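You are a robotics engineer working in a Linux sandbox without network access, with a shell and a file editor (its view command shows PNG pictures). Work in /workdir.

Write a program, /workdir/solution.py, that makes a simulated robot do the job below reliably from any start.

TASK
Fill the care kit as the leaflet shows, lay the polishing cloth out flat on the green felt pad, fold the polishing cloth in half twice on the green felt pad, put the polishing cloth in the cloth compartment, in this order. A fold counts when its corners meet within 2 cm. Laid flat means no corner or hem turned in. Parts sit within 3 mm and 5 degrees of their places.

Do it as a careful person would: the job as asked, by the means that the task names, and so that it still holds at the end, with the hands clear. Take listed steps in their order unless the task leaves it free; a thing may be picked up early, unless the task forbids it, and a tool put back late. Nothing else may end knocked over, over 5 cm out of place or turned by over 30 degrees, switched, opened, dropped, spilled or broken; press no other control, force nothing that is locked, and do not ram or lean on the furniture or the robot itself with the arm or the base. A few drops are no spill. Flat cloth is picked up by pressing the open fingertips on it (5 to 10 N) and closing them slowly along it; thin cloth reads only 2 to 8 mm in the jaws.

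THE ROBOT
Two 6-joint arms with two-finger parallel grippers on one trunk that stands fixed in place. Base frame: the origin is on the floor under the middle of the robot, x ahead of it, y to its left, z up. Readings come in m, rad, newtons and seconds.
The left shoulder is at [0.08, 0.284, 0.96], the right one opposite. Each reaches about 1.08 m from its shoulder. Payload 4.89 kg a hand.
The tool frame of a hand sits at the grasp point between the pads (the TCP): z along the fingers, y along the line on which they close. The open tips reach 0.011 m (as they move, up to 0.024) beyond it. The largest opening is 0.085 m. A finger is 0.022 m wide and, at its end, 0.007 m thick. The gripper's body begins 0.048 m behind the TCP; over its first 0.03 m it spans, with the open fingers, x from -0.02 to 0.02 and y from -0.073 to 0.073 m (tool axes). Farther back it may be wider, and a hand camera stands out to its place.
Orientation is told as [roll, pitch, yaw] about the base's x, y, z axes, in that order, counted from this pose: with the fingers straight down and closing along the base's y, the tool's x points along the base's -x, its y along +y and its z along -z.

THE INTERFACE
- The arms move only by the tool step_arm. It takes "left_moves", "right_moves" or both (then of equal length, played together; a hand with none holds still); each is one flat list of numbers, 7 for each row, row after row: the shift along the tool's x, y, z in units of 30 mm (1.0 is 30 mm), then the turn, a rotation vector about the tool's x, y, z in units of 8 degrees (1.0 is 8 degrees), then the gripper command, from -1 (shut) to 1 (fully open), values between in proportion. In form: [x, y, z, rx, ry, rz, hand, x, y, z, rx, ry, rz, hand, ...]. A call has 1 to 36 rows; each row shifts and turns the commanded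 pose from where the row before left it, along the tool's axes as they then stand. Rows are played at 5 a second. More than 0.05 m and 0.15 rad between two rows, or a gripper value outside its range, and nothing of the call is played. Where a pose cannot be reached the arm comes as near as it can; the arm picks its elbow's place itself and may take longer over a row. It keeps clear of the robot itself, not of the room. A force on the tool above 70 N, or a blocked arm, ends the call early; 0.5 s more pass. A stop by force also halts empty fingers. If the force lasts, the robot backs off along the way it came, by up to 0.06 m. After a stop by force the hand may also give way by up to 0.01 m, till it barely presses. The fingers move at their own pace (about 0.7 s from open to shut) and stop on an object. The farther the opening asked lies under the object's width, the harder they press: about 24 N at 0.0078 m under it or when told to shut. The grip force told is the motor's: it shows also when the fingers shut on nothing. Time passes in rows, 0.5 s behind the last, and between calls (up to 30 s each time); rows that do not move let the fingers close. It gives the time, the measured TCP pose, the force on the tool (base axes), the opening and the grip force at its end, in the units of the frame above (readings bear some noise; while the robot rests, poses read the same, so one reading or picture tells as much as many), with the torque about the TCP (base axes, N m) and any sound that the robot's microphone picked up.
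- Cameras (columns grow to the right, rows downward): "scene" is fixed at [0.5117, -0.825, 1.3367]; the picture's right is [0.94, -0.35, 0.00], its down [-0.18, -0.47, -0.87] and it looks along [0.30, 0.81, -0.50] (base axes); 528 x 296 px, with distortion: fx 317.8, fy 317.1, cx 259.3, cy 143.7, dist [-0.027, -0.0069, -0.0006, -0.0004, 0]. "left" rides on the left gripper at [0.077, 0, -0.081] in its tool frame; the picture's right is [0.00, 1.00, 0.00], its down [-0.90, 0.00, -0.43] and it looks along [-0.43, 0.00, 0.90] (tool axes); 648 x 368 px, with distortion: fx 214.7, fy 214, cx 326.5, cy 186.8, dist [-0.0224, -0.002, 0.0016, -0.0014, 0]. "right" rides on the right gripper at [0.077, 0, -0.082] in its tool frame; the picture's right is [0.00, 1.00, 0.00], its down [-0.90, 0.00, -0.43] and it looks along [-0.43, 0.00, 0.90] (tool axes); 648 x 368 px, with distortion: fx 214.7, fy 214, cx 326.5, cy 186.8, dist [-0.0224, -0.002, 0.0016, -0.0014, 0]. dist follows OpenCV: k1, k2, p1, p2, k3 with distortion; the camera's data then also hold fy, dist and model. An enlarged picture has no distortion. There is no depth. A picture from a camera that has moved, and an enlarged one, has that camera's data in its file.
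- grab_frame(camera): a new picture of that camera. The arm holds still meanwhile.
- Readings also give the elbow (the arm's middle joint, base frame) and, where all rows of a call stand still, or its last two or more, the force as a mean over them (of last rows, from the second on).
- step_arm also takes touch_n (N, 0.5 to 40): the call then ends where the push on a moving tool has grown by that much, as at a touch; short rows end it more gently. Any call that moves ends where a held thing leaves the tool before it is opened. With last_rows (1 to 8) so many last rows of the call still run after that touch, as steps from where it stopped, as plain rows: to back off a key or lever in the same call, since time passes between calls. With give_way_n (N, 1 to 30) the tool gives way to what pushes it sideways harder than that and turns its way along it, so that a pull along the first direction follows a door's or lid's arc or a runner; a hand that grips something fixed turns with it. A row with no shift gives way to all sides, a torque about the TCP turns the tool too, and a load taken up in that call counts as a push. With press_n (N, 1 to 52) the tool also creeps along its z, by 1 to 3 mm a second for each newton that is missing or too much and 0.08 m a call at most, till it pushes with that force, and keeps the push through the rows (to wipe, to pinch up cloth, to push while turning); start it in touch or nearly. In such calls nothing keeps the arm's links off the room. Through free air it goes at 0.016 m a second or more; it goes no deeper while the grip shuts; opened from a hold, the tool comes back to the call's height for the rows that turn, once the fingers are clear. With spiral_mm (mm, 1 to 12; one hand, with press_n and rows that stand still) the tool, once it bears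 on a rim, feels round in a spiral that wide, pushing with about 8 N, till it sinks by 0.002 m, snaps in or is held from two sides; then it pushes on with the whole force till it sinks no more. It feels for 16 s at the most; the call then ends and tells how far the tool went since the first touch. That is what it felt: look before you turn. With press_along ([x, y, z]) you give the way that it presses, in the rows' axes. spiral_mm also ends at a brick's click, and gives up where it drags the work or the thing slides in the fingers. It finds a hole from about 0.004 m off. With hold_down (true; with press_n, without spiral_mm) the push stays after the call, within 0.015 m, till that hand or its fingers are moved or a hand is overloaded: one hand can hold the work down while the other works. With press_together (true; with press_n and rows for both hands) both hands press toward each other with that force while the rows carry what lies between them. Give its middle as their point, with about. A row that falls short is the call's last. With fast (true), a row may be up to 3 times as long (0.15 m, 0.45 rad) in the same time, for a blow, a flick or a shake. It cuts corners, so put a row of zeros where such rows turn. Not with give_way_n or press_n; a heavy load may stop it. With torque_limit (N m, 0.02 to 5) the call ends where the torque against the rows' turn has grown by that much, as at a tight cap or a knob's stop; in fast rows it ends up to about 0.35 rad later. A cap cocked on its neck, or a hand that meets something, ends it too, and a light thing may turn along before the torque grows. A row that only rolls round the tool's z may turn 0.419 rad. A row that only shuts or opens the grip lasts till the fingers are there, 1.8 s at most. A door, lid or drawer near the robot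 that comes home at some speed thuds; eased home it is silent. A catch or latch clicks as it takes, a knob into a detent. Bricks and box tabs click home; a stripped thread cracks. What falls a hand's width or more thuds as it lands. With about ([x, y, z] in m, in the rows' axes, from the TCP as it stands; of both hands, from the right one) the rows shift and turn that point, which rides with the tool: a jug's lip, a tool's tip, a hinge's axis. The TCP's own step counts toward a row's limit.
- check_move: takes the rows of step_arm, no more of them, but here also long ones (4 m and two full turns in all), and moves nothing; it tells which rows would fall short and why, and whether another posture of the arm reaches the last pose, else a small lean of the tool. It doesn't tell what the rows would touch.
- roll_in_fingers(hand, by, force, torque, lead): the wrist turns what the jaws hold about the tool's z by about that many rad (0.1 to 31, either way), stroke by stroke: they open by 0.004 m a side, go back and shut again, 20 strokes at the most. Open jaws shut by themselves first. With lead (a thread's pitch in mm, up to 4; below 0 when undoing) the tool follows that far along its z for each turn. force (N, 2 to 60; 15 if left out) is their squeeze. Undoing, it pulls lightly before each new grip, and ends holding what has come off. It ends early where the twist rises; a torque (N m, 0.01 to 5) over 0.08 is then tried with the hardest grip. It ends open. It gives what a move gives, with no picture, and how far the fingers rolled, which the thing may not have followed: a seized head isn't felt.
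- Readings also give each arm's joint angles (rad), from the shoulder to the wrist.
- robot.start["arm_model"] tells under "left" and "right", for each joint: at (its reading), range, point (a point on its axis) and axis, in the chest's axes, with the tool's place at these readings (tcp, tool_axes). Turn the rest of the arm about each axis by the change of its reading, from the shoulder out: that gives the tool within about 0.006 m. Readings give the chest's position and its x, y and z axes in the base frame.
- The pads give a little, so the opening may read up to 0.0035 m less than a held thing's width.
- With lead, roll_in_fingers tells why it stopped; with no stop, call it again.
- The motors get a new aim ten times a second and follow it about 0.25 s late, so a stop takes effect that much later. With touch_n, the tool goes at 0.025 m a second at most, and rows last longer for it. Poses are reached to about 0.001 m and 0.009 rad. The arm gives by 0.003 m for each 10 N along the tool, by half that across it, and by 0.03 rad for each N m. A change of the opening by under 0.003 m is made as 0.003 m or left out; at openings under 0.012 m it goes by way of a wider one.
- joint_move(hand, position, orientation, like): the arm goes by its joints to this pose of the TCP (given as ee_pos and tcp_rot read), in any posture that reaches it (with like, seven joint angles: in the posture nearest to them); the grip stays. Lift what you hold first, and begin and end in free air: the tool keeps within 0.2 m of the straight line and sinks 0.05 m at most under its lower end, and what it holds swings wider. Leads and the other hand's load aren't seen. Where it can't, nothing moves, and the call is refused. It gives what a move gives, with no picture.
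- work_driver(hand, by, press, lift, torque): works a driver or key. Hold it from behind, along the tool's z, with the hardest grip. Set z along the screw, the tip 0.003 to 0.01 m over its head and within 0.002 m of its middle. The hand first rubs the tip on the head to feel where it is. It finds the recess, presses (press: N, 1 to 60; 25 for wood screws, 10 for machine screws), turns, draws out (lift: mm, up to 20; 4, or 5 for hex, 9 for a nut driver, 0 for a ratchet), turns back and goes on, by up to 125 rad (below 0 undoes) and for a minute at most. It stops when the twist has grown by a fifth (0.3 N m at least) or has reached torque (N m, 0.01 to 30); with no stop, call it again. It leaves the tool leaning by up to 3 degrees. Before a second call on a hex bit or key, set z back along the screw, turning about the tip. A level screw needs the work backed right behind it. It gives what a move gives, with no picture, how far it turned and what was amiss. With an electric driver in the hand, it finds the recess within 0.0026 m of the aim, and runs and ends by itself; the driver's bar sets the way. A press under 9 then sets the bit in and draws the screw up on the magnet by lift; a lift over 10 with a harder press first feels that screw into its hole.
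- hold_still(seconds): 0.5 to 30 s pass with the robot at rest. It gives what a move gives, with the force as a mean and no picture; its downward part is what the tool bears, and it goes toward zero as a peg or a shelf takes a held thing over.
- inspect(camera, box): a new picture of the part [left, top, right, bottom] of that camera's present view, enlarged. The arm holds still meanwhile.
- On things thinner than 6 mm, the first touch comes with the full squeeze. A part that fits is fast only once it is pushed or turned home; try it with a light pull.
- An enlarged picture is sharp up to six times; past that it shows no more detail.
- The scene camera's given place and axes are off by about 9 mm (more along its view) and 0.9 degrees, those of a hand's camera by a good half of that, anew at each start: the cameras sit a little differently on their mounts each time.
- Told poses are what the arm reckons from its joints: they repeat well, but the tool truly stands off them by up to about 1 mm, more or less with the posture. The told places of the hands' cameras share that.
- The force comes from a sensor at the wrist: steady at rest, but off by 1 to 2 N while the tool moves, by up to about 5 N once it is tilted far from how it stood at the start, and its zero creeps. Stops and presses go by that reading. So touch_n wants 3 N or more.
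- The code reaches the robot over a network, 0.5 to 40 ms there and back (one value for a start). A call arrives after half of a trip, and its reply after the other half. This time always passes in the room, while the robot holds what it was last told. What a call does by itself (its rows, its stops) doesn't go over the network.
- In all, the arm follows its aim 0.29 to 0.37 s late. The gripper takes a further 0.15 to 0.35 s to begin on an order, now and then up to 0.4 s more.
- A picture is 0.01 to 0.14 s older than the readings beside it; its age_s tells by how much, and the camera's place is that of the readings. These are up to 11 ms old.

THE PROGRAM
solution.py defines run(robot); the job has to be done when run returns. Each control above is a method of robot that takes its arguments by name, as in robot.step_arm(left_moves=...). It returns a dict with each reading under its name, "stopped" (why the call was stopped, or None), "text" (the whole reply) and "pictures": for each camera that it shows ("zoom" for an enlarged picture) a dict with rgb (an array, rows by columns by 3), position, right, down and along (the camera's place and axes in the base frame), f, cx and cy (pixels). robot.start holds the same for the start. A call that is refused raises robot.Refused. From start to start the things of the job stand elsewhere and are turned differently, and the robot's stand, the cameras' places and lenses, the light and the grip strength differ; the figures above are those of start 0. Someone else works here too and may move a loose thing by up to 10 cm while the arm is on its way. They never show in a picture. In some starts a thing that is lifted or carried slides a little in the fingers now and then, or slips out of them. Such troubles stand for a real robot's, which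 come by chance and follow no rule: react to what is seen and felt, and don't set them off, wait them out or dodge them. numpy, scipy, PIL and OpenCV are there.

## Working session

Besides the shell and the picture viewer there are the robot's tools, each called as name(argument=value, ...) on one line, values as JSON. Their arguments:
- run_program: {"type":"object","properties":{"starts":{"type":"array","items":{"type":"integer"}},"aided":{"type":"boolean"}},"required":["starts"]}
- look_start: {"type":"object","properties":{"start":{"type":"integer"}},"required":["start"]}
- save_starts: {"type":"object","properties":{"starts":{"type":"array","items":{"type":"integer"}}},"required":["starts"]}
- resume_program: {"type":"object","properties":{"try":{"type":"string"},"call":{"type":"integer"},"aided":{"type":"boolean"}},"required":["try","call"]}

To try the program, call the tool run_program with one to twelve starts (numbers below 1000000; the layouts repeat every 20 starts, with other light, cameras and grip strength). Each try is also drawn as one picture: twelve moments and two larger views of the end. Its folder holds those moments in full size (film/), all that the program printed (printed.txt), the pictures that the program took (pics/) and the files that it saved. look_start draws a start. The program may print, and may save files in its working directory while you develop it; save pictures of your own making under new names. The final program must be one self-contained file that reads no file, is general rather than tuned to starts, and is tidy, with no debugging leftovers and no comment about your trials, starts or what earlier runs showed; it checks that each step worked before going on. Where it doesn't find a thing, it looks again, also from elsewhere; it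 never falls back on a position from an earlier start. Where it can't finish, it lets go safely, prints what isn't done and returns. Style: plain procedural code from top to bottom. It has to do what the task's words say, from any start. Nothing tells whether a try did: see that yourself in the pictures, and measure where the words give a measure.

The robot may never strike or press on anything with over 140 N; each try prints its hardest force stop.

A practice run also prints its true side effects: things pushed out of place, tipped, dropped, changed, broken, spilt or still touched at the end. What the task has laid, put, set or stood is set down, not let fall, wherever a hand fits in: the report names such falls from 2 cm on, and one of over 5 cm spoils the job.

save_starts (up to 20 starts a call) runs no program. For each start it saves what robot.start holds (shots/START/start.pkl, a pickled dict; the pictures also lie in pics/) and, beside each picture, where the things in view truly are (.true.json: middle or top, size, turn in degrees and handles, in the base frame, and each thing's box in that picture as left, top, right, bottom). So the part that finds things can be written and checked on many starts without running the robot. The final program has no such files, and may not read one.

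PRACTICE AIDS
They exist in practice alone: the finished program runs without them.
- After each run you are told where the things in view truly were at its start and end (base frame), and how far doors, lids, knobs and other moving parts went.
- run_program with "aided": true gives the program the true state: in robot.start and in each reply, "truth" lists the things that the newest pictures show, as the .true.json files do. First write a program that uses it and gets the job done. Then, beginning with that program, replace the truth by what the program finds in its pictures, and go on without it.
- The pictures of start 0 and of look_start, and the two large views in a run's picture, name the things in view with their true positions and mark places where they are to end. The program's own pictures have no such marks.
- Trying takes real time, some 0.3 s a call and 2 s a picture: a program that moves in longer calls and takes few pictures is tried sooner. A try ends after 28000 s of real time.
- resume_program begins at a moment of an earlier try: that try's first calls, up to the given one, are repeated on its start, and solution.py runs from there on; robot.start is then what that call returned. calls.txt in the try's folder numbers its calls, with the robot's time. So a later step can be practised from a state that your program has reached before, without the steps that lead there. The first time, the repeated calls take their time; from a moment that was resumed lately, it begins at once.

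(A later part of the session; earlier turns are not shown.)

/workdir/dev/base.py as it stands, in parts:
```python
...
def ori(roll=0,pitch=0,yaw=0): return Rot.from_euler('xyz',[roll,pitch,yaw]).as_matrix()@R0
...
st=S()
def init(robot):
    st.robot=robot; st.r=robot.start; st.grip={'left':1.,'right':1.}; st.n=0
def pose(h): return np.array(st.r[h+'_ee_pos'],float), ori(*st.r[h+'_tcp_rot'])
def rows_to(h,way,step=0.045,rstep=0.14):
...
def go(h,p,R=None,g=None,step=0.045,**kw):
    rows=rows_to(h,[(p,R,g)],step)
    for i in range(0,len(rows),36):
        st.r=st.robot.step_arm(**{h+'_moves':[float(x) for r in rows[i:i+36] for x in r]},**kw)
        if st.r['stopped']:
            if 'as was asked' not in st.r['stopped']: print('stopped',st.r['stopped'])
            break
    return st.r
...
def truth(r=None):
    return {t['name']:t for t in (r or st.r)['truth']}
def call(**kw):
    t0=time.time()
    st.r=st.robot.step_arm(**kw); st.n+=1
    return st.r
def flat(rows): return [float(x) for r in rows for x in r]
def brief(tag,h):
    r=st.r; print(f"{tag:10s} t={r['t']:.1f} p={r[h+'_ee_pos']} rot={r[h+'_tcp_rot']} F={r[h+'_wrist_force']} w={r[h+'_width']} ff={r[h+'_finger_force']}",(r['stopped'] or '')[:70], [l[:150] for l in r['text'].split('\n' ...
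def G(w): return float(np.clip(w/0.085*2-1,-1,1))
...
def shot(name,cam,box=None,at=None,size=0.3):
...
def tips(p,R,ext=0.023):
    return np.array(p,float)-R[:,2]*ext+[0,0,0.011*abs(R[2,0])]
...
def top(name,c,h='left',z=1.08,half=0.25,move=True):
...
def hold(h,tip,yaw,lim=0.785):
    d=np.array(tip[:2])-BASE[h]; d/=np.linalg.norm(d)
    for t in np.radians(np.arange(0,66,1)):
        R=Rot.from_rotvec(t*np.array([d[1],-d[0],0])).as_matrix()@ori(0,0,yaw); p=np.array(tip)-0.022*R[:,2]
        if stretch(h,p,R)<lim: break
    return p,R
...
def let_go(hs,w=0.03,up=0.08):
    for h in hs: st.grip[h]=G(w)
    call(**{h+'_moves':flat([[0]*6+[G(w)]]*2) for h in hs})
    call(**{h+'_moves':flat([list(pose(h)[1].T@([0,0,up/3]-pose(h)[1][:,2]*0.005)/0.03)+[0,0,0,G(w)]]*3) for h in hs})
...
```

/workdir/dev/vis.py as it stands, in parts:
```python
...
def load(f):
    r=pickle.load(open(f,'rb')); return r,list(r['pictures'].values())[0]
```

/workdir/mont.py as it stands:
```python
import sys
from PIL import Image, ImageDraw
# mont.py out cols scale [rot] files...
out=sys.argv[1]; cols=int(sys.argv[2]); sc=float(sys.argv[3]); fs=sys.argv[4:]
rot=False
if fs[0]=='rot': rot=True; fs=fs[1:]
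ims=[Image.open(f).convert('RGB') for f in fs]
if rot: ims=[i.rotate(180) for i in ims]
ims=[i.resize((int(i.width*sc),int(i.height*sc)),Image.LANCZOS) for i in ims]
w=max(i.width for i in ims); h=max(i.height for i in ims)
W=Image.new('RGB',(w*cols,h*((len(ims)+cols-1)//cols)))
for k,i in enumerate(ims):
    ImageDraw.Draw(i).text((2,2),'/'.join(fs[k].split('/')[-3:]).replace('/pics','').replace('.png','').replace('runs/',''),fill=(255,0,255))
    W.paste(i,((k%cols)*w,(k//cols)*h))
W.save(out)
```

View /workdir/v/a.png

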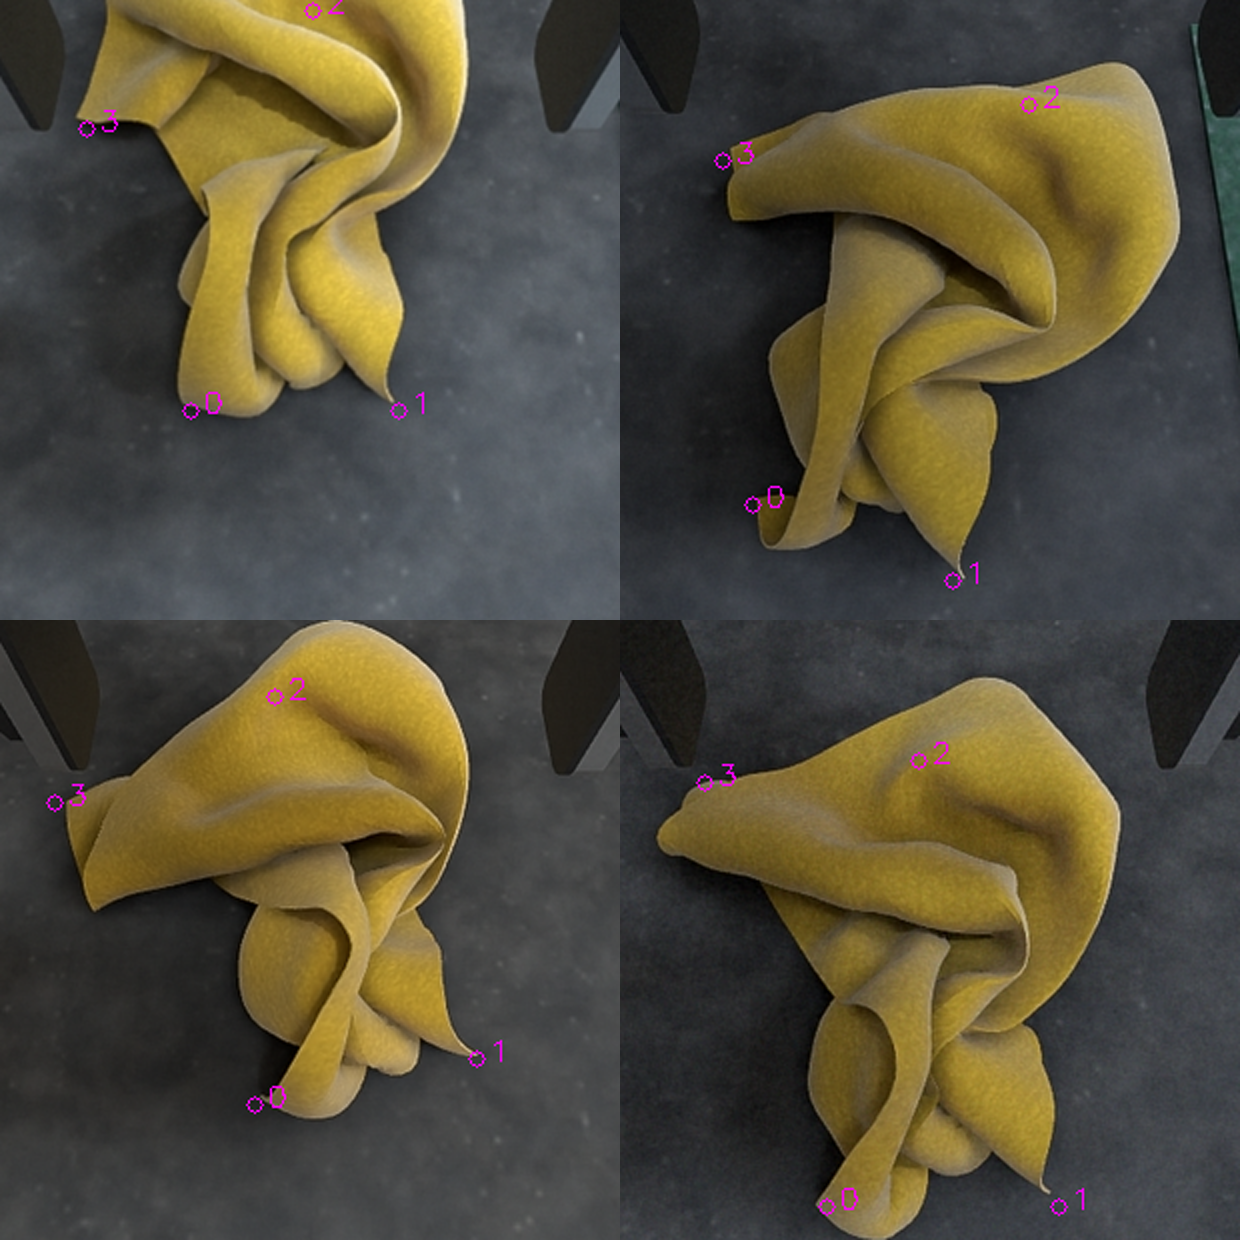

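```bash
cd /workdir; ls runs/009_start3 runs/010_start3 runs/011_start3 runs/012_start3; cat dev/e7.py; echo; cat dev/e8.py; cat runs/010_start3/printed.txt | cut -c1-250
```

```text
runs/009_start3:
calls.txt
film
film.png
h0.pkl
h0.png
pics
printed.txt
solution.py
t0.pkl
t0.png
t0_t.png

runs/010_start3:
calls.txt
film
film.png
pics
printed.txt
s0.pkl
s0.png
s1.pkl
s1.png
solution.py
t0.pkl
t0.png
t0_t.png
x.pkl
x.png

runs/011_start3:
calls.txt
film
film.png
p0.pkl
p0.png
p1.pkl
p1.png
pics
printed.txt
s0.pkl
s0.png
s1.pkl
s1.png
solution.py
t0.pkl
t0.png
t0_t.png
x.pkl
x.png

runs/012_start3:
calls.txt
film
film.png
h0.pkl
h0.png
h1.pkl
h1.png
h2.pkl
h2.png
h3.pkl
h3.png
h4.pkl
h4.png
pics
printed.txt
solution.py
def run(robot):
    init(robot); t0=time.time()
    T=truth(); c=np.array(T['polishing cloth']['own_corners']); m=np.array(T['polishing cloth']['centre']); P=np.array(T['green felt pad']['top'])
    mode={787:0,872:1,813:2,758:3}[int(round(m[0]*1000))]
    d=(m-c[1])[:2]; d/=np.linalg.norm(d); yaw=np.arctan2(d[1],d[0])
    if mode<2:
        p=np.r_[c[1][:2]+d*0.017,0.74]; pinch('left',p,ori(0,0,yaw-np.pi/2),w=0.035,rows=7); y2=0 if mode==0 else -np.pi+0.5
    else:
        p=np.r_[c[1][:2]+rz(-0.45)@d*0.055,0.74]; pinch('left',p,ori(0,0,yaw-0.5),w=0.03,rows=6); y2=0 if mode==2 else -1.5
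    go('left',p+[0,0,0.2])
    H=np.array([P[0]-0.02,P[1]-0.12,1.13])
    both([(H+[0,0.1,0],ori(0,0,y2),-1)],[([H[0]-0.1,H[1]-0.25,1.04],ori(0,-1.15,1.2),1)],[20])
    go('left',H,step=0.02)
    shot('h0','right',[196,40,456,330])
    both([(H+[0,0.08,-0.08],ori(0,0,y2),-1),(H+[0,0.33,-0.33],ori(0,0,y2),-1),(H+[0,0.38,-0.355],ori(0,0,y2),-1)],[(*pose('right'),1)]*3,[4,12,2])
    release('left')
    top('t0',P+[0,0.08,0])

def run(robot):
    resume(robot); P=np.array([0.795,0.165,0.743]); V=lambda *a: np.array(a,float)
    shot('x','left'); c=corners()
    a=V(*c[1][:2],0.74)+0.005*u(-1.6); b=V(*c[2][:2],0.743)+0.02*u(2.8)
    go('right',[0.7,0.0,0.95],ori(0,-0.5,0.5))
    pinch3('left',a,-1.4); pinch3('right',b,0.5)
    d=np.linalg.norm(a-b); M=V(P[0]-0.05,P[1],1.06); Y=V(0,1,0)
    pair([((a+[0,0,0.08],-1.4),(b+[0,0,0.08],0.5)),((M+Y*d/2,-1.9),(M-Y*d/2,0.1))])
    pair([((M+Y*0.18,-1.9),(M-Y*0.18,0.1))],step=0.005,touch_n=3); brief('taut','left'); brief('taut','right')
    d=np.linalg.norm(tip('left')-tip('right')); print('d',d)
    shot('s0','scene',at=[P[0],P[1],0.9],size=0.5)
    d-=0.008
    pair([((V(P[0]+x,P[1]+d/2,z),-1.9),(V(P[0]+x,P[1]-d/2,z),0.1)) for x,z in [(-0.17,1.02),(-0.09,0.97),(0.08,0.80),(0.12,0.76)]]); brief('down','right')
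    shot('s1','scene',at=[P[0],P[1],0.8],size=0.5)
    let_go(['left','right']); park('right',P)
    top('t0',P)
    x [[0.824, 0.179, 0.744], [0.784, 0.414, 0.762], [0.889, 0.225, 0.744], [0.644, 0.112, 0.748]] 0.773 0.51
pinch      t=40.9 p=[0.7845, 0.4084, 0.7653] rot=[0.0, 0.002, -1.394] F=[-1.0, 0.0, 6.1] w=0.0022 ff=37.1  []
pinch      t=48.7 p=[0.8562, 0.2241, 0.7668] rot=[0.0, -0.806, 0.502] F=[-0.7, -0.9, 5.9] w=0.0014 ff=38.8  []
taut       t=53.3 p=[0.7447, 0.2669, 1.0805] rot=[0.002, 0.002, -1.895] F=[-0.5, -2.1, 0.0] w=0.0022 ff=36.5 stopped in row 3 (left hand): the force on the tool changed by as much []
taut       t=53.3 p=[0.7432, 0.0636, 1.0782] rot=[0.057, -0.099, 0.1] F=[-0.1, 1.4, 0.0] w=0.0014 ff=38.8 stopped in row 3 (left hand): the force on the tool changed by as much []
d 0.20187599268968848
    s0 [[0.738, 0.136, 0.886], [0.766, 0.281, 1.072], [0.75, 0.066, 1.041], [0.702, 0.055, 0.832]] 1.078 0.14
down       t=58.0 p=[0.9063, 0.0612, 0.78] rot=[0.155, -0.347, 0.075] F=[-0.3, 0.2, 0.3] w=0.0014 ff=38.9  []
    s1 [[0.712, 0.158, 0.744], [0.937, 0.275, 0.774], [0.922, 0.068, 0.746], [0.698, 0.033, 0.748]] 0.784 0.57
    t0 [[0.71, 0.157, 0.744], [0.94, 0.287, 0.769], [0.938, 0.063, 0.744], [0.698, 0.033, 0.748]] 0.774 0.63
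```

```bash
cd /workdir; python3 mont.py v/a.png 3 0.85 runs/009_start3/t0_t.png runs/010_start3/t0_t.png runs/011_start3/t0_t.png runs/009_start4/t0_t.png runs/009_start6/t0_t.png runs/009_start9/t0_t.png; python3 -c "
import cv2; print(cv2.imread('/workdir/v/a.png').shape)"; cat dev/e9.py | head -40
```

```text
(850, 1275, 3)
def run(robot):
    resume(robot); P=np.array([0.795,0.165,0.743]); V=lambda *a: np.array(a,float); t0=time.time()
    shot('x','left'); c=corners()
    a=V(*c[2][:2],0.743)+V(-0.016,0.000,0); b=V(*c[3][:2],0.743)+V(0.012,0.018,0)
    go('right',[0.68,0.0,0.9],ori(0,0,0))
    pinch3('left',a,0,w=0.03); pinch3('right',b,0.0,w=0.024,rows=4); print(time.time()-t0)
    shot('p0','left',[266,170,386,290]); shot('p1','right',[266,170,386,290])
    d=np.linalg.norm(a-b); M=V(P[0],P[1]+0.1,1.08); X=V(1,0,0)
    pair([((a+[0,0,0.08],0),(b+[0,0,0.08],0)),((M+X*d/2,0),(M-X*d/2,0))])
    pair([((M+X*0.18,0),(M-X*0.18,0))],step=0.005,touch_n=3); brief('taut','left'); brief('taut','right')
    d=np.linalg.norm(tip('left')-tip('right')); print('d',d)
    shot('s0','scene',at=[P[0],P[1]+0.1,0.9],size=0.5); print(time.time()-t0)
    d-=0.004
    pair([((V(P[0]+d/2,P[1]+y,z),0),(V(P[0]-d/2,P[1]+y,z),0)) for y,z in [(0.25,1.06),(0.15,1.0),(-0.07,0.78),(-0.13,0.755)]]); brief('down','right')
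    shot('s1','scene',at=[P[0],P[1],0.8],size=0.5)
    let_go(['left','right']); park('right',P)
    top('t0',P); print(time.time()-t0)
```

View /workdir/v/a.png

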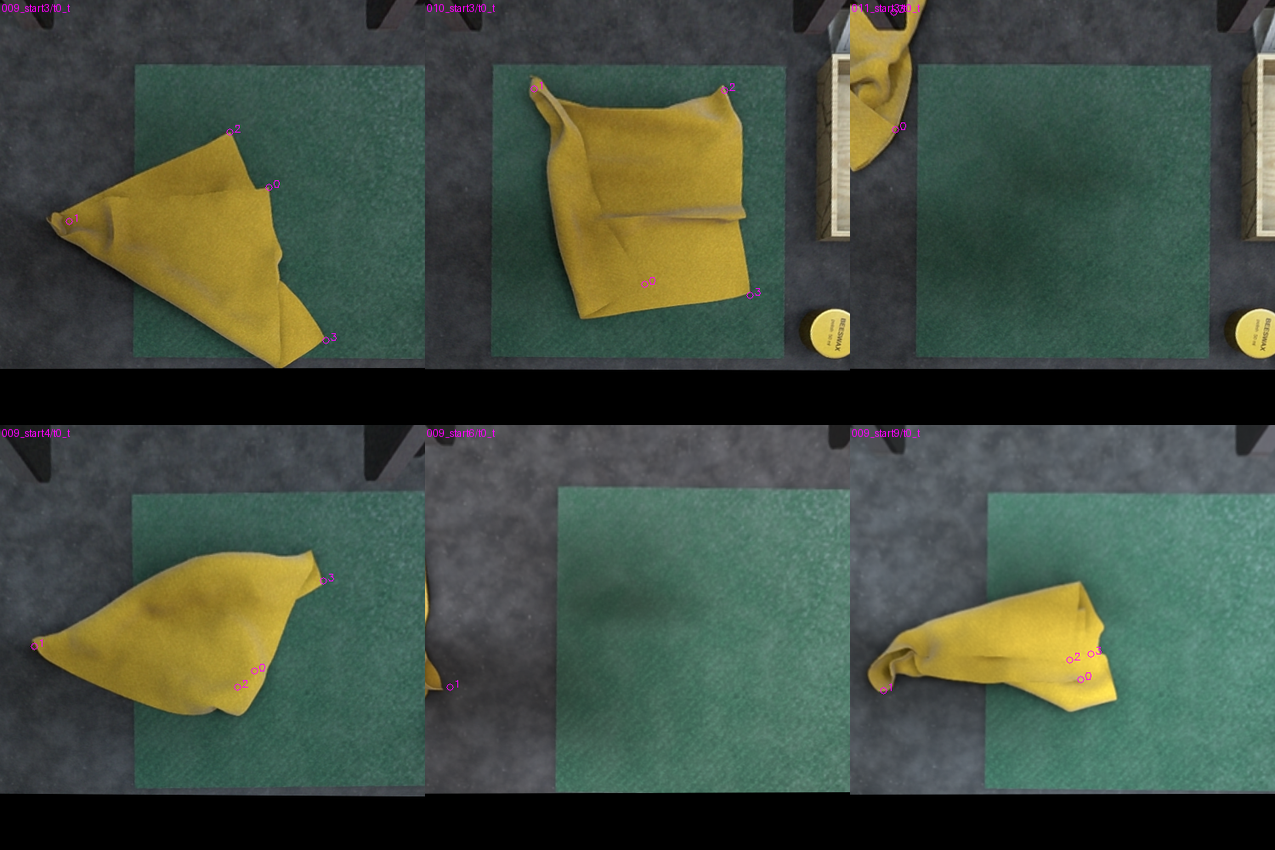

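```bash
cd /workdir; ls runs/013_start3; cat runs/012_start3/printed.txt | cut -c1-200; cat runs/013_start3/printed.txt | cut -c1-200; python3 - <<'E'
import cv2,numpy as np,glob
fs=sorted(glob.glob('runs/012_start3/h?.png'))[:4]+sorted(glob.glob('runs/013_start3/h?.png'))[-2:]
ims=[cv2.imread(f)[::-1,::-1] for f in fs]
ims=[cv2.resize(i[:,140:508],(430,430),interpolation=cv2.INTER_CUBIC) for i in ims]
while len(ims)<6: ims.append(ims[0]*0)
cv2.imwrite('v/a.png',np.vstack([np.hstack(ims[:3]),np.hstack(ims[3:6])]))
E
```

```text
calls.txt
film
film.png
h0.pkl
h0.png
h1.pkl
h1.png
h2.pkl
h2.png
h3.pkl
h3.png
h4.pkl
h4.png
h5.pkl
h5.png
pics
printed.txt
solution.py
    h0 [[0.724, 0.257, 0.898], [0.86, 0.296, 0.891], [0.814, 0.299, 1.142], [0.815, 0.306, 0.906]] 1.157 0.17
    h1 [[0.793, 0.39, 0.895], [0.741, 0.236, 0.899], [0.801, 0.288, 1.142], [0.769, 0.273, 0.91]] 1.157 0.17
shake      t=113.2 p=[0.7996, 0.3006, 1.2293] rot=[-0.002, -0.002, -1.497] F=[-0.5, -0.2, -0.9] w=0.0014 ff=38.7  ['left hand out of reach, approached as far as the arm can: row 1 (row 1: joint 3 at i
    h2 [[0.786, 0.392, 0.951], [0.759, 0.223, 0.96], [0.8, 0.288, 1.202], [0.76, 0.271, 0.97]] 1.216 0.16
shake      t=114.1 p=[0.7988, 0.3006, 1.2316] rot=[0.003, -0.004, -1.497] F=[-0.2, -0.4, -0.9] w=0.0014 ff=38.8  ['left hand out of reach, approached as far as the arm can: row 1 (row 1: joint 3 at it
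    h3 [[0.776, 0.388, 0.953], [0.804, 0.223, 0.96], [0.8, 0.288, 1.204], [0.782, 0.268, 0.971]] 1.219 0.15
shake      t=115.0 p=[0.8001, 0.3011, 1.2303] rot=[0.003, -0.004, -1.497] F=[0.1, -0.7, -0.6] w=0.0014 ff=39.0  ['left hand out of reach, approached as far as the arm can: row 1 (row 1: joint 3 at its
    h4 [[0.786, 0.392, 0.952], [0.795, 0.222, 0.959], [0.801, 0.289, 1.203], [0.776, 0.269, 0.97]] 1.217 0.15
shake      t=110.1 p=[0.6796, 0.3485, 1.1217] rot=[0.003, 0.002, 0.0] F=[-0.3, 0.2, -0.2] w=0.0014 ff=38.7  []
    h0 [[0.6, 0.33, 0.82], [0.722, 0.38, 0.839], [0.694, 0.348, 1.094], [0.723, 0.354, 0.862]] 1.109 0.12
shake      t=113.4 p=[0.6797, 0.3486, 1.1213] rot=[0.003, 0.003, 0.0] F=[-0.4, -0.1, -0.4] w=0.0014 ff=38.8  []
    h1 [[0.593, 0.325, 0.82], [0.708, 0.377, 0.835], [0.695, 0.348, 1.094], [0.718, 0.359, 0.861]] 1.109 0.12
shake      t=116.9 p=[0.68, 0.349, 1.121] rot=[0.003, 0.003, 0.0] F=[-0.2, -0.5, -0.4] w=0.0014 ff=38.8  []
    h2 [[0.576, 0.363, 0.814], [0.712, 0.324, 0.835], [0.696, 0.349, 1.094], [0.71, 0.306, 0.86]] 1.108 0.12
shake      t=120.4 p=[0.6797, 0.349, 1.1208] rot=[0.002, 0.0, 0.002] F=[-0.2, 0.0, -0.7] w=0.0014 ff=38.8  []
    h3 [[0.637, 0.393, 0.787], [0.72, 0.392, 0.84], [0.696, 0.349, 1.094], [0.717, 0.369, 0.861]] 1.109 0.09
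    h4 [[0.623, 0.286, 0.791], [0.663, 0.381, 0.834], [0.682, 0.368, 1.093], [0.684, 0.379, 0.854]] 1.107 0.11
    h5 [[0.691, 0.26, 0.792], [0.652, 0.361, 0.834], [0.667, 0.363, 1.094], [0.669, 0.373, 0.852]] 1.107 0.1
```

View /workdir/v/a.png

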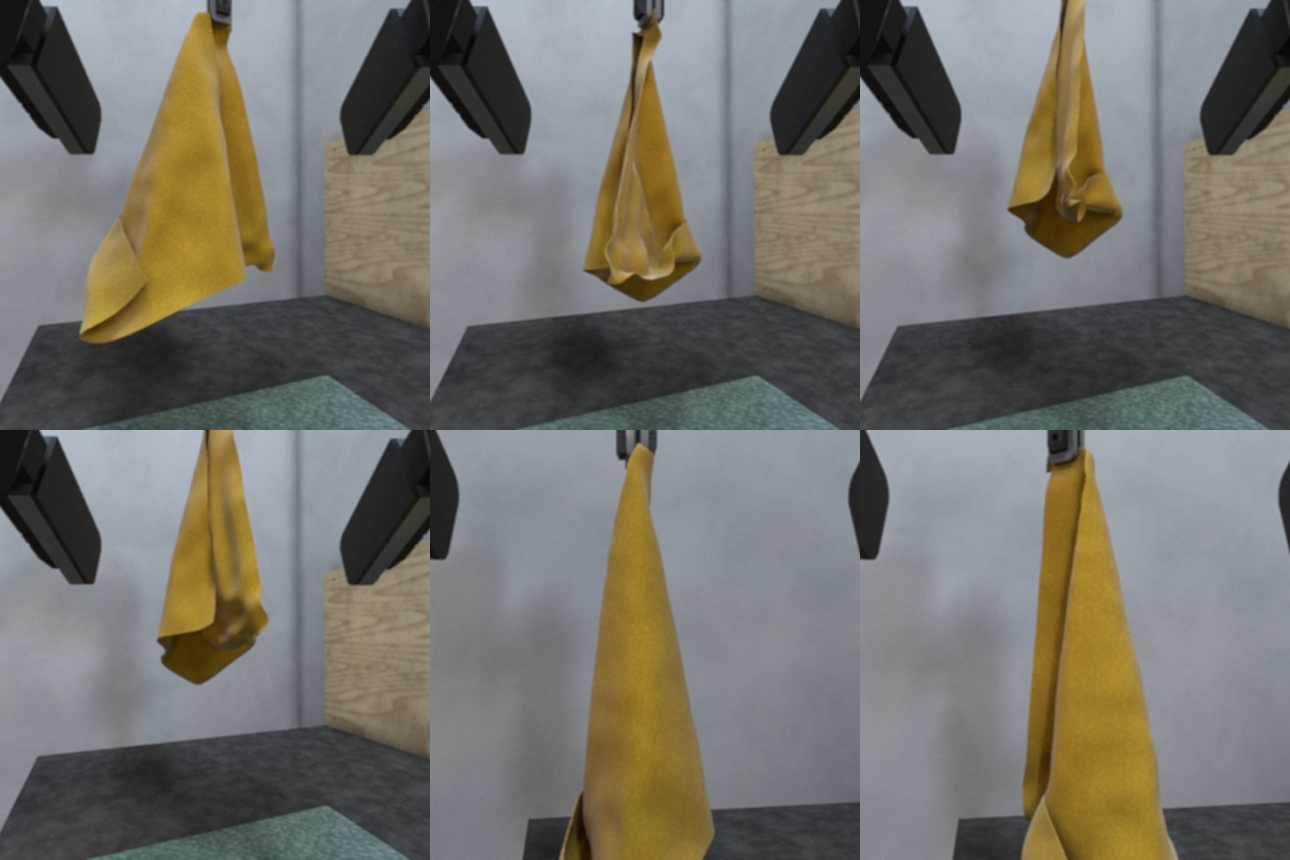

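```bash
cd /workdir; python3 - <<'E'
import json,numpy as np
out={}
for s in range(20):
    T={}
    for c in ('scene','left','right'):
        for t in json.load(open(f'shots/{s}/pics/000_{c}.true.json'))['things']: T[t['name']]=t
    cl=T['polishing cloth']; P=np.array(T['green felt pad']['top'])
    print(s,P[:2],np.round(np.array(cl['centre'])-P,3)[:2],np.round((np.array(cl['own_corners'])-[*cl['centre'][:2],0.74]),3).tolist())
    out[s]=T['cork block']['centre'][:2]
open('dev/base.py','a').write('LAY=%r\ndef layout():\n    c=np.array(truth(st.robot.start)["cork block"]["centre"][:2]); return min(LAY,key=lambda k:np.linalg.norm(c-LAY[k]))\n'%out)
E
cat > dev/e11.py <<'E'
def pinch4(h,p,R,w=0.035,press=6,rows=5,end=0.0):
    q=tips(p,R)
    go(h,q+[0,0,0.07]-R[:,2]*0.02,R,G(w))
    go(h,q+[0,0,0.014],R,G(w))
    go(h,q+[0,0,-0.012],R,G(w),touch_n=4)
    rs=[[0]*6+[G(w+(end-w)*(i+1)/rows)] for i in range(rows)]+[[0]*6+[G(end)]]
    call(**{h+'_moves':flat(rs)},press_n=press,press_along=[float(x) for x in R.T@[0,0,-1]]); st.grip[h]=G(end); brief('pinch',h)
def run(robot):
    init(robot); t0=time.time()
    T=truth(); c=np.array(T['polishing cloth']['own_corners']); m=np.array(T['polishing cloth']['centre']); P=np.array(T['green felt pad']['top'])
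    mode={3:0,4:1,6:2,9:3}[layout()]
    d=(m-c[1])[:2]; d/=np.linalg.norm(d); yaw=np.arctan2(d[1],d[0])
    if mode<2:
        p=np.r_[c[1][:2]+d*0.018,0.74]; R=ori(0,0,yaw); pinch4('left',p,R,w=0.04,end=[0,0.004][mode])
    else:
        p=np.r_[c[1][:2]+d*0.006,0.74]; R=ori(0,0,yaw-np.pi/2); pinch4('left',p,R,w=0.04,end=[0,0.004][mode-2])
    go('left',pose('left')[0]+[0,0,0.02]); shot('p0','left',[266,170,386,290])
    y2=1.4 if mode<2 else -0.15
    E=np.array([P[0]-0.06,P[1]-0.1,0.785]); R2=ori(0,0,y2)
    go('left',E,R2,step=0.02); brief('dragged','left'); shot('p1','left',[266,170,386,290])
    go('left',E-[0,0,0.015],R2); let_go(['left'])
    top('t0',P+[0,0.05,0]); print(time.time()-t0)
E
cat dev/base.py dev/e11.py > solution.py
```

```text
0 [0.845 0.215] [0.103 0.318] [[-0.102, 0.042, 0.001], [-0.103, -0.035, 0.01], [0.086, -0.004, 0.001], [0.02, 0.095, 0.002]]
1 [0.845 0.215] [0.045 0.288] [[-0.076, 0.06, 0.016], [-0.1, -0.008, 0.009], [0.094, -0.045, 0.001], [0.065, 0.089, 0.001]]
2 [0.845 0.165] [0.066 0.361] [[-0.091, 0.02, 0.006], [-0.076, -0.058, 0.016], [0.088, 0.016, 0.001], [0.033, 0.11, 0.001]]
3 [0.795 0.165] [-0.008  0.346] [[-0.093, 0.035, 0.001], [-0.092, -0.044, 0.009], [0.085, 0.004, 0.001], [0.073, 0.096, 0.003]]
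4 [0.795 0.115] [0.077 0.323] [[-0.07, 0.011, 0.001], [-0.086, -0.055, 0.009], [0.083, 0.018, 0.001], [0.01, 0.1, 0.001]]
5 [0.795 0.115] [0.    0.361] [[-0.109, 0.009, 0.001], [-0.086, -0.064, 0.01], [0.076, 0.02, 0.001], [0.046, 0.105, 0.001]]
6 [0.795 0.165] [0.018 0.383] [[-0.082, 0.001, 0.001], [-0.084, -0.068, 0.01], [0.106, 0.026, 0.001], [-0.011, 0.091, 0.001]]
7 [0.795 0.165] [0.011 0.254] [[-0.108, 0.017, 0.007], [-0.085, -0.057, 0.009], [0.096, 0.01, 0.001], [0.064, 0.09, 0.001]]
8 [0.845 0.165] [-0.014  0.339] [[-0.101, -0.004, 0.001], [-0.065, -0.074, 0.009], [0.081, 0.042, 0.001], [-0.034, 0.086, 0.001]]
9 [0.795 0.065] [-0.037  0.295] [[-0.104, 0.036, 0.003], [-0.094, -0.036, 0.011], [0.096, -0.023, 0.001], [0.044, 0.105, 0.001]]
10 [0.795 0.115] [0.048 0.358] [[-0.083, 0.026, 0.002], [-0.079, -0.048, 0.015], [0.106, 0.004, 0.001], [0.004, 0.093, 0.001]]
11 [0.795 0.215] [-0.023  0.382] [[-0.111, -0.017, 0.001], [-0.065, -0.085, 0.008], [0.081, 0.037, 0.001], [-0.041, 0.084, 0.001]]
12 [0.795 0.115] [-0.041  0.307] [[-0.088, 0.022, 0.001], [-0.085, -0.058, 0.01], [0.094, 0.018, 0.001], [0.014, 0.107, 0.001]]
13 [0.795 0.115] [0.038 0.258] [[-0.099, 0.022, 0.001], [-0.085, -0.06, 0.009], [0.092, 0.021, 0.003], [-0.018, 0.096, 0.001]]
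14 [0.795 0.115] [-0.043  0.288] [[-0.119, 0.02, 0.003], [-0.095, -0.047, 0.011], [0.085, 0.008, 0.001], [0.035, 0.103, 0.005]]
15 [0.795 0.115] [0.07  0.309] [[-0.081, 0.068, 0.002], [-0.106, -0.008, 0.01], [0.091, -0.044, 0.001], [0.093, 0.071, 0.001]]
16 [0.795 0.115] [-0.01   0.373] [[-0.073, 0.044, 0.008], [-0.095, -0.032, 0.009], [0.096, -0.033, 0.001], [0.041, 0.088, 0.004]]
17 [0.795 0.115] [0.016 0.296] [[-0.087, 0.008, 0.001], [-0.083, -0.067, 0.01], [0.09, 0.017, 0.001], [0.015, 0.112, 0.001]]
18 [0.795 0.115] [0.059 0.33 ] [[-0.108, -0.011, 0.001], [-0.075, -0.078, 0.01], [0.079, 0.045, 0.001], [0.003, 0.098, 0.001]]
19 [0.845 0.165] [0.087 0.285] [[-0.107, -0.005, 0.002], [-0.074, -0.073, 0.008], [0.09, 0.033, 0.001], [-0.017, 0.103, 0.001]]
```

run_program(starts=[3,4,6,9], aided=true)

```text
start 3: the program ran to its end; ended at 25 s after 13 calls; force stops 0; side effects: none; picture: runs/014_start3/film.png
truly, at the start (base frame, m): cork block middle [0.653, -0.134, 0.755], turned -90.0 degrees; wax tin middle [0.653, -0.056, 0.756], turned 169.0 degrees; wax brush middle [0.694, -0.377, 0.77], turned 8.0 degrees; oil bottle middle [0.668, -0.221, 0.786], turned -110.0 degrees; yellow wax stick middle [0.636, -0.363, 0.771], turned -131.0 degrees; red wax stick middle [0.735, -0.537, 0.771], turned -172.0 degrees; black wax stick middle [0.673, -0.459, 0.771], turned -133.0 degrees; polishing cloth middle [0.787, 0.511, 0.757], its own corners [[0.694, 0.546, 0.741], [0.695, 0.467, 0.749], [0.872, 0.515, 0.741], [0.86, 0.607, 0.743]], 28% lying open; green felt pad top [0.795, 0.165, 0.743], turned -90.0 degrees; cloth compartment top [0.862, -0.15, 0.746], turned -90.0 degrees; care kit tray middle [0.862, -0.22, 0.757], turned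 -90.0 degrees
truly, at the end (base frame, m): cork block middle [0.653, -0.134, 0.755], turned -90.0 degrees; wax tin middle [0.653, -0.056, 0.756], turned 169.0 degrees; wax brush middle [0.694, -0.377, 0.77], turned 8.0 degrees; oil bottle middle [0.668, -0.221, 0.786], turned -110.0 degrees; yellow wax stick middle [0.636, -0.363, 0.771], turned -131.0 degrees; red wax stick middle [0.735, -0.537, 0.771], turned -172.0 degrees; black wax stick middle [0.673, -0.459, 0.771], turned -133.0 degrees; polishing cloth middle [0.747, 0.212, 0.755], its own corners [[0.646, 0.183, 0.744], [0.724, 0.052, 0.744], [0.808, 0.295, 0.744], [0.756, 0.389, 0.741]], 46% lying open; green felt pad top [0.795, 0.165, 0.743], turned -90.0 degrees; cloth compartment top [0.862, -0.15, 0.746], turned -90.0 degrees; care kit tray middle [0.862, -0.22, 0.757], turned -90.0 degrees
pinch      t=12.6 p=[0.712, 0.4747, 0.7658] rot=[0.003, -0.007, 0.45] F=[0.3, -0.8, 6.1] w=0.0025 ff=13.5  []
    p0 [[0.686, 0.524, 0.741], [0.697, 0.467, 0.767], [0.872, 0.515, 0.741], [0.859, 0.607, 0.743]] 0.804 0.28
dragged    t=18.4 p=[0.7345, 0.0646, 0.7859] rot=[-0.004, 0.002, 1.398] F=[-0.2, -0.1, -0.3] w=0.0025 ff=13.2  []
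    p1 [[0.647, 0.184, 0.744], [0.732, 0.048, 0.77], [0.808, 0.295, 0.744], [0.757, 0.389, 0.741]] 0.791 0.45
    t0 [[0.646, 0.183, 0.744], [0.724, 0.052, 0.744], [0.808, 0.295, 0.744], [0.756, 0.389, 0.741]] 0.786 0.46
47.539435625076294

start 4: the program ran to its end; ended at 20 s after 13 calls; force stops 0; side effects: none; picture: runs/014_start4/film.png
truly, at the start (base frame, m): cork block middle [0.689, -0.104, 0.755], turned -93.0 degrees; wax tin middle [0.712, -0.344, 0.756], turned 77.0 degrees; wax brush middle [0.627, -0.329, 0.77], turned -93.0 degrees; oil bottle middle [0.614, -0.265, 0.786], turned -2.0 degrees; yellow wax stick middle [0.714, -0.506, 0.771], turned -4.0 degrees; red wax stick middle [0.717, -0.261, 0.771], turned 30.0 degrees; black wax stick middle [0.898, -0.5, 0.771], turned -16.0 degrees; polishing cloth middle [0.872, 0.438, 0.757], its own corners [[0.802, 0.449, 0.741], [0.786, 0.383, 0.749], [0.955, 0.456, 0.741], [0.882, 0.538, 0.741]], 25% lying open; green felt pad top [0.795, 0.115, 0.743], turned -90.0 degrees; cloth compartment top [0.862, -0.2, 0.746], turned -90.0 degrees; care kit tray middle [0.862, -0.27, 0.757], turned -90.0 degrees
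truly, at the end (base frame, m): cork block middle [0.689, -0.104, 0.755], turned -93.0 degrees; wax tin middle [0.712, -0.344, 0.756], turned 77.0 degrees; wax brush middle [0.627, -0.329, 0.77], turned -93.0 degrees; oil bottle middle [0.614, -0.265, 0.786], turned -2.0 degrees; yellow wax stick middle [0.714, -0.506, 0.771], turned -4.0 degrees; red wax stick middle [0.717, -0.261, 0.771], turned 30.0 degrees; black wax stick middle [0.898, -0.5, 0.771], turned -16.0 degrees; polishing cloth middle [0.776, 0.161, 0.756], its own corners [[0.721, 0.16, 0.744], [0.739, -0.008, 0.749], [0.841, 0.231, 0.744], [0.798, 0.311, 0.743]], 39% lying open; green felt pad top [0.795, 0.115, 0.743], turned -90.0 degrees; cloth compartment top [0.862, -0.2, 0.746], turned -90.0 degrees; care kit tray middle [0.862, -0.27, 0.757], turned -90.0 degrees
pinch      t=8.3 p=[0.8016, 0.393, 0.7662] rot=[0.001, 0.0, 0.567] F=[-0.4, 0.4, 6.5] w=0.01 ff=20.3  []
    p0 [[0.794, 0.445, 0.741], [0.786, 0.372, 0.763], [0.954, 0.457, 0.741], [0.882, 0.538, 0.741]] 0.803 0.25
dragged    t=13.8 p=[0.7347, 0.015, 0.7864] rot=[-0.006, 0.0, 1.401] F=[0.4, -0.2, -0.8] w=0.0096 ff=19.1  []
    p1 [[0.721, 0.161, 0.744], [0.742, -0.009, 0.766], [0.841, 0.232, 0.744], [0.798, 0.312, 0.743]] 0.791 0.38
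    t0 [[0.721, 0.16, 0.744], [0.739, -0.008, 0.749], [0.841, 0.231, 0.744], [0.798, 0.311, 0.743]] 0.788 0.39
40.18946576118469

start 6: the program ran to its end; ended at 19 s after 13 calls; force stops 0; side effects: none; picture: runs/014_start6/film.png
truly, at the start (base frame, m): cork block middle [0.671, -0.163, 0.755], turned -71.0 degrees; wax tin middle [0.676, -0.055, 0.756], turned -82.0 degrees; wax brush middle [0.715, -0.524, 0.77], turned -51.0 degrees; oil bottle middle [0.717, -0.283, 0.786], turned 118.0 degrees; yellow wax stick middle [0.636, -0.459, 0.771], turned 116.0 degrees; red wax stick middle [0.653, -0.281, 0.771], turned -88.0 degrees; black wax stick middle [0.652, -0.358, 0.771], turned -99.0 degrees; polishing cloth middle [0.813, 0.548, 0.755], its own corners [[0.731, 0.549, 0.741], [0.729, 0.48, 0.75], [0.919, 0.574, 0.741], [0.802, 0.639, 0.741]], 29% lying open; green felt pad top [0.795, 0.165, 0.743], turned -90.0 degrees; cloth compartment top [0.862, -0.15, 0.746], turned -90.0 degrees; care kit tray middle [0.862, -0.22, 0.757], turned -90.0 degrees
truly, at the end (base frame, m): cork block middle [0.671, -0.163, 0.755], turned -71.0 degrees; wax tin middle [0.676, -0.055, 0.756], turned -82.0 degrees; wax brush middle [0.715, -0.524, 0.77], turned -51.0 degrees; oil bottle middle [0.717, -0.283, 0.786], turned 118.0 degrees; yellow wax stick middle [0.636, -0.459, 0.771], turned 116.0 degrees; red wax stick middle [0.653, -0.281, 0.771], turned -88.0 degrees; black wax stick middle [0.652, -0.358, 0.771], turned -99.0 degrees; polishing cloth middle [0.746, 0.218, 0.754], its own corners [[0.68, 0.21, 0.744], [0.736, 0.062, 0.751], [0.807, 0.305, 0.744], [0.712, 0.348, 0.742]], 41% lying open; green felt pad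 top [0.795, 0.165, 0.743], turned -90.0 degrees; cloth compartment top [0.862, -0.15, 0.746], turned -90.0 degrees; care kit tray middle [0.862, -0.22, 0.757], turned -90.0 degrees
pinch      t=7.7 p=[0.7334, 0.483, 0.7665] rot=[0.003, 0.003, -0.886] F=[0.0, -0.6, 6.3] w=0.0021 ff=18.3  []
    p0 [[0.722, 0.536, 0.741], [0.73, 0.487, 0.769], [0.92, 0.574, 0.741], [0.802, 0.639, 0.741]] 0.787 0.3
dragged    t=13.4 p=[0.7345, 0.0648, 0.7862] rot=[0.0, -0.002, -0.15] F=[-0.1, 0.0, 0.2] w=0.0021 ff=18.3  []
    p1 [[0.68, 0.211, 0.744], [0.731, 0.065, 0.772], [0.807, 0.305, 0.744], [0.712, 0.348, 0.742]] 0.786 0.41
    t0 [[0.68, 0.21, 0.744], [0.736, 0.062, 0.751], [0.807, 0.305, 0.744], [0.712, 0.348, 0.742]] 0.786 0.41
32.90065145492554

start 9: the program ran to its end; ended at 19 s after 13 calls; force stops 0; side effects: none; picture: runs/014_start9/film.png
truly, at the start (base frame, m): cork block middle [0.683, -0.308, 0.755], turned -81.0 degrees; wax tin middle [0.653, -0.19, 0.756], turned -100.0 degrees; wax brush middle [0.663, -0.402, 0.77], turned 107.0 degrees; oil bottle middle [0.723, -0.177, 0.786], turned -174.0 degrees; yellow wax stick middle [0.704, -0.62, 0.771], turned 46.0 degrees; red wax stick middle [0.72, -0.23, 0.771], turned -95.0 degrees; black wax stick middle [0.698, -0.546, 0.771], turned -170.0 degrees; polishing cloth middle [0.758, 0.36, 0.756], its own corners [[0.654, 0.396, 0.743], [0.664, 0.324, 0.751], [0.854, 0.337, 0.741], [0.802, 0.465, 0.741]], 30% lying open; green felt pad top [0.795, 0.065, 0.743], turned -90.0 degrees; cloth compartment top [0.862, -0.25, 0.746], turned -90.0 degrees; care kit tray middle [0.862, -0.32, 0.757], turned -90.0 degrees
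truly, at the end (base frame, m): cork block middle [0.683, -0.308, 0.755], turned -81.0 degrees; wax tin middle [0.653, -0.19, 0.756], turned -100.0 degrees; wax brush middle [0.663, -0.402, 0.77], turned 107.0 degrees; oil bottle middle [0.723, -0.177, 0.786], turned -174.0 degrees; yellow wax stick middle [0.704, -0.62, 0.771], turned 46.0 degrees; red wax stick middle [0.72, -0.23, 0.771], turned -95.0 degrees; black wax stick middle [0.698, -0.546, 0.771], turned -170.0 degrees; polishing cloth middle [0.73, 0.124, 0.754], its own corners [[0.608, 0.11, 0.741], [0.736, -0.04, 0.753], [0.806, 0.205, 0.744], [0.693, 0.269, 0.741]], 48% lying open; green felt pad top [0.795, 0.065, 0.743], turned -90.0 degrees; cloth compartment top [0.862, -0.25, 0.746], turned -90.0 degrees; care kit tray middle [0.862, -0.32, 0.757], turned -90.0 degrees
pinch      t=7.8 p=[0.67, 0.3264, 0.7662] rot=[0.007, 0.002, -1.204] F=[-1.5, 0.3, 7.0] w=0.0036 ff=2.7  []
    p0 [[0.633, 0.387, 0.741], [0.667, 0.332, 0.772], [0.855, 0.337, 0.741], [0.802, 0.465, 0.741]] 0.788 0.32
dragged    t=13.2 p=[0.7336, -0.0357, 0.7855] rot=[-0.002, 0.005, -0.154] F=[-0.1, 0.0, 0.4] w=0.0032 ff=1.4  []
    p1 [[0.608, 0.113, 0.741], [0.73, -0.035, 0.771], [0.806, 0.205, 0.744], [0.693, 0.27, 0.741]] 0.786 0.47
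    t0 [[0.608, 0.11, 0.741], [0.736, -0.04, 0.753], [0.806, 0.205, 0.744], [0.693, 0.269, 0.741]] 0.786 0.48
32.53614616394043
```

```bash
cd /workdir; cat > dev/m4.py <<'E'
import cv2,numpy as np,sys,glob
# usage: m4.py run name... ; one row per name, one column per start
run=sys.argv[1]; ds=sorted(glob.glob(f'runs/{run}_start*'),key=lambda d:int(d.split('start')[1])); rows=[]
W=min(480,1400//len(ds))
for n in sys.argv[2:]:
    row=[]
    for d in ds:
        im=cv2.imread(f'{d}/{n}.png')
        if im is None: im=np.zeros((W,W,3),np.uint8)
        if not n.endswith('_t') and not n.startswith('s'): im=im[::-1,::-1]
        h,w=im.shape[:2]
        if w>h: im=im[:,(w-h)//2:(w+h)//2]
        im=cv2.resize(im,(W,W),interpolation=cv2.INTER_AREA); cv2.putText(im,d.split('start')[1]+' '+n,(3,12),0,0.45,(255,0,255)); row.append(im)
    rows.append(np.hstack(row))
cv2.imwrite('v/a.png',np.vstack(rows))
E
python3 dev/m4.py 014 p0 p1 t0_t
```

```text
(no output)
```

View /workdir/v/a.png

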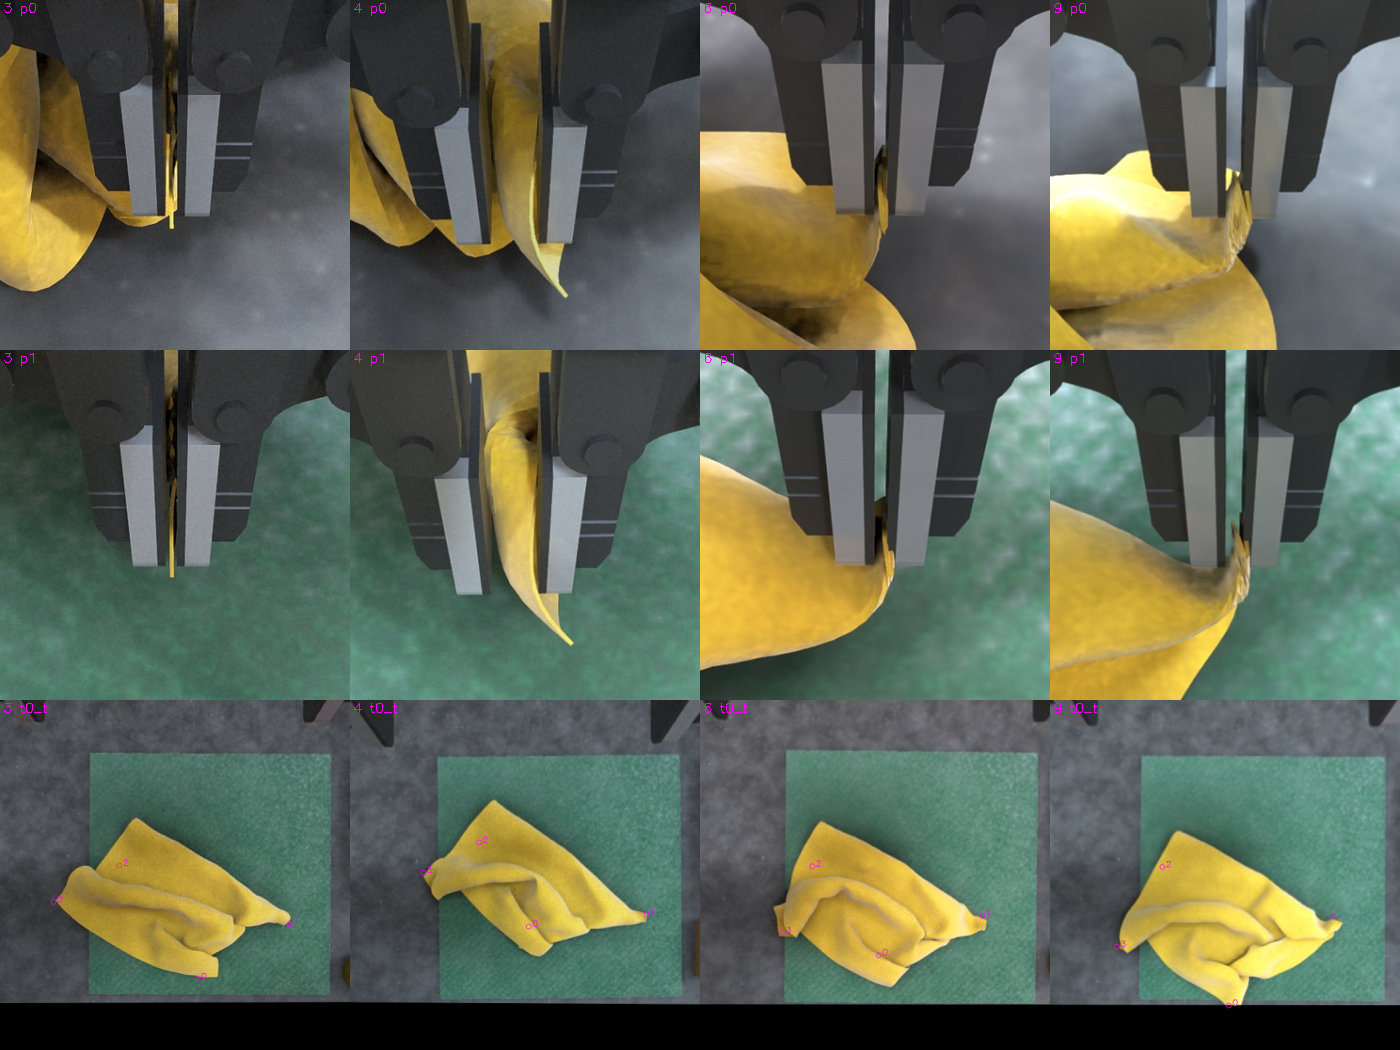

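```bash
cd /workdir; sed -n '1,/^def run/p' dev/e11.py | head -n -1 >> dev/base.py
cat >> dev/base.py <<'E'
def path(h,pts,step=0.03,**kw):
    rows=rows_to(h,[hold(h,p,y)+(None,) for p,y in pts],step)
    for i in range(0,len(rows),36): call(**{h+'_moves':flat(rows[i:i+36])},**kw)
    if st.r['stopped'] or 'reach' in st.r['text']: brief('PATH',h)
V=lambda *a: np.array(a,float)
E
cat > dev/e12.py <<'E'
def run(robot):
    init(robot); t0=time.time()
    T=truth(); c=np.array(T['polishing cloth']['own_corners']); m=np.array(T['polishing cloth']['centre']); P=np.array(T['green felt pad']['top'])
    mode={3:0,4:1,6:2,9:3}[layout()]
    d=(m-c[1])[:2]; d/=np.linalg.norm(d); yaw=np.arctan2(d[1],d[0])
    p=np.r_[c[1][:2]+d*0.006,0.74]; R=ori(0,0,yaw-np.pi/2); pinch4('left',p,R,w=0.04,end=0.003 if mode>=2 else 0)
    y2=[-np.pi/2,np.pi/2][mode%2]; ex=P[0]-0.2; Y=P[1]+0.06
    path('left',[(p+[0.05,0,0.2],yaw-np.pi/2),(V(ex+0.1,Y+0.1,1.12),0),(V(ex-0.12,Y,1.12),y2),(V(ex-0.12,Y,0.85),y2),(V(ex-0.03,Y,0.77),y2)])
    go('right',[ex-0.1,Y-0.42,0.86],ori(0,-0.9,1.3))
    shot('h0','right')
    path('left',[(V(ex+0.15,Y,0.765),y2)],step=0.02)
    shot('h1','right')
    path('left',[(V(ex+0.39,Y,0.765),y2),(V(ex+0.40,Y,0.752),y2)],step=0.02)
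    let_go(['left'])
    top('t0',P+[0,0.05,0]); print(time.time()-t0)
E
cat dev/base.py dev/e12.py > solution.py
```

```text
(no output)
```

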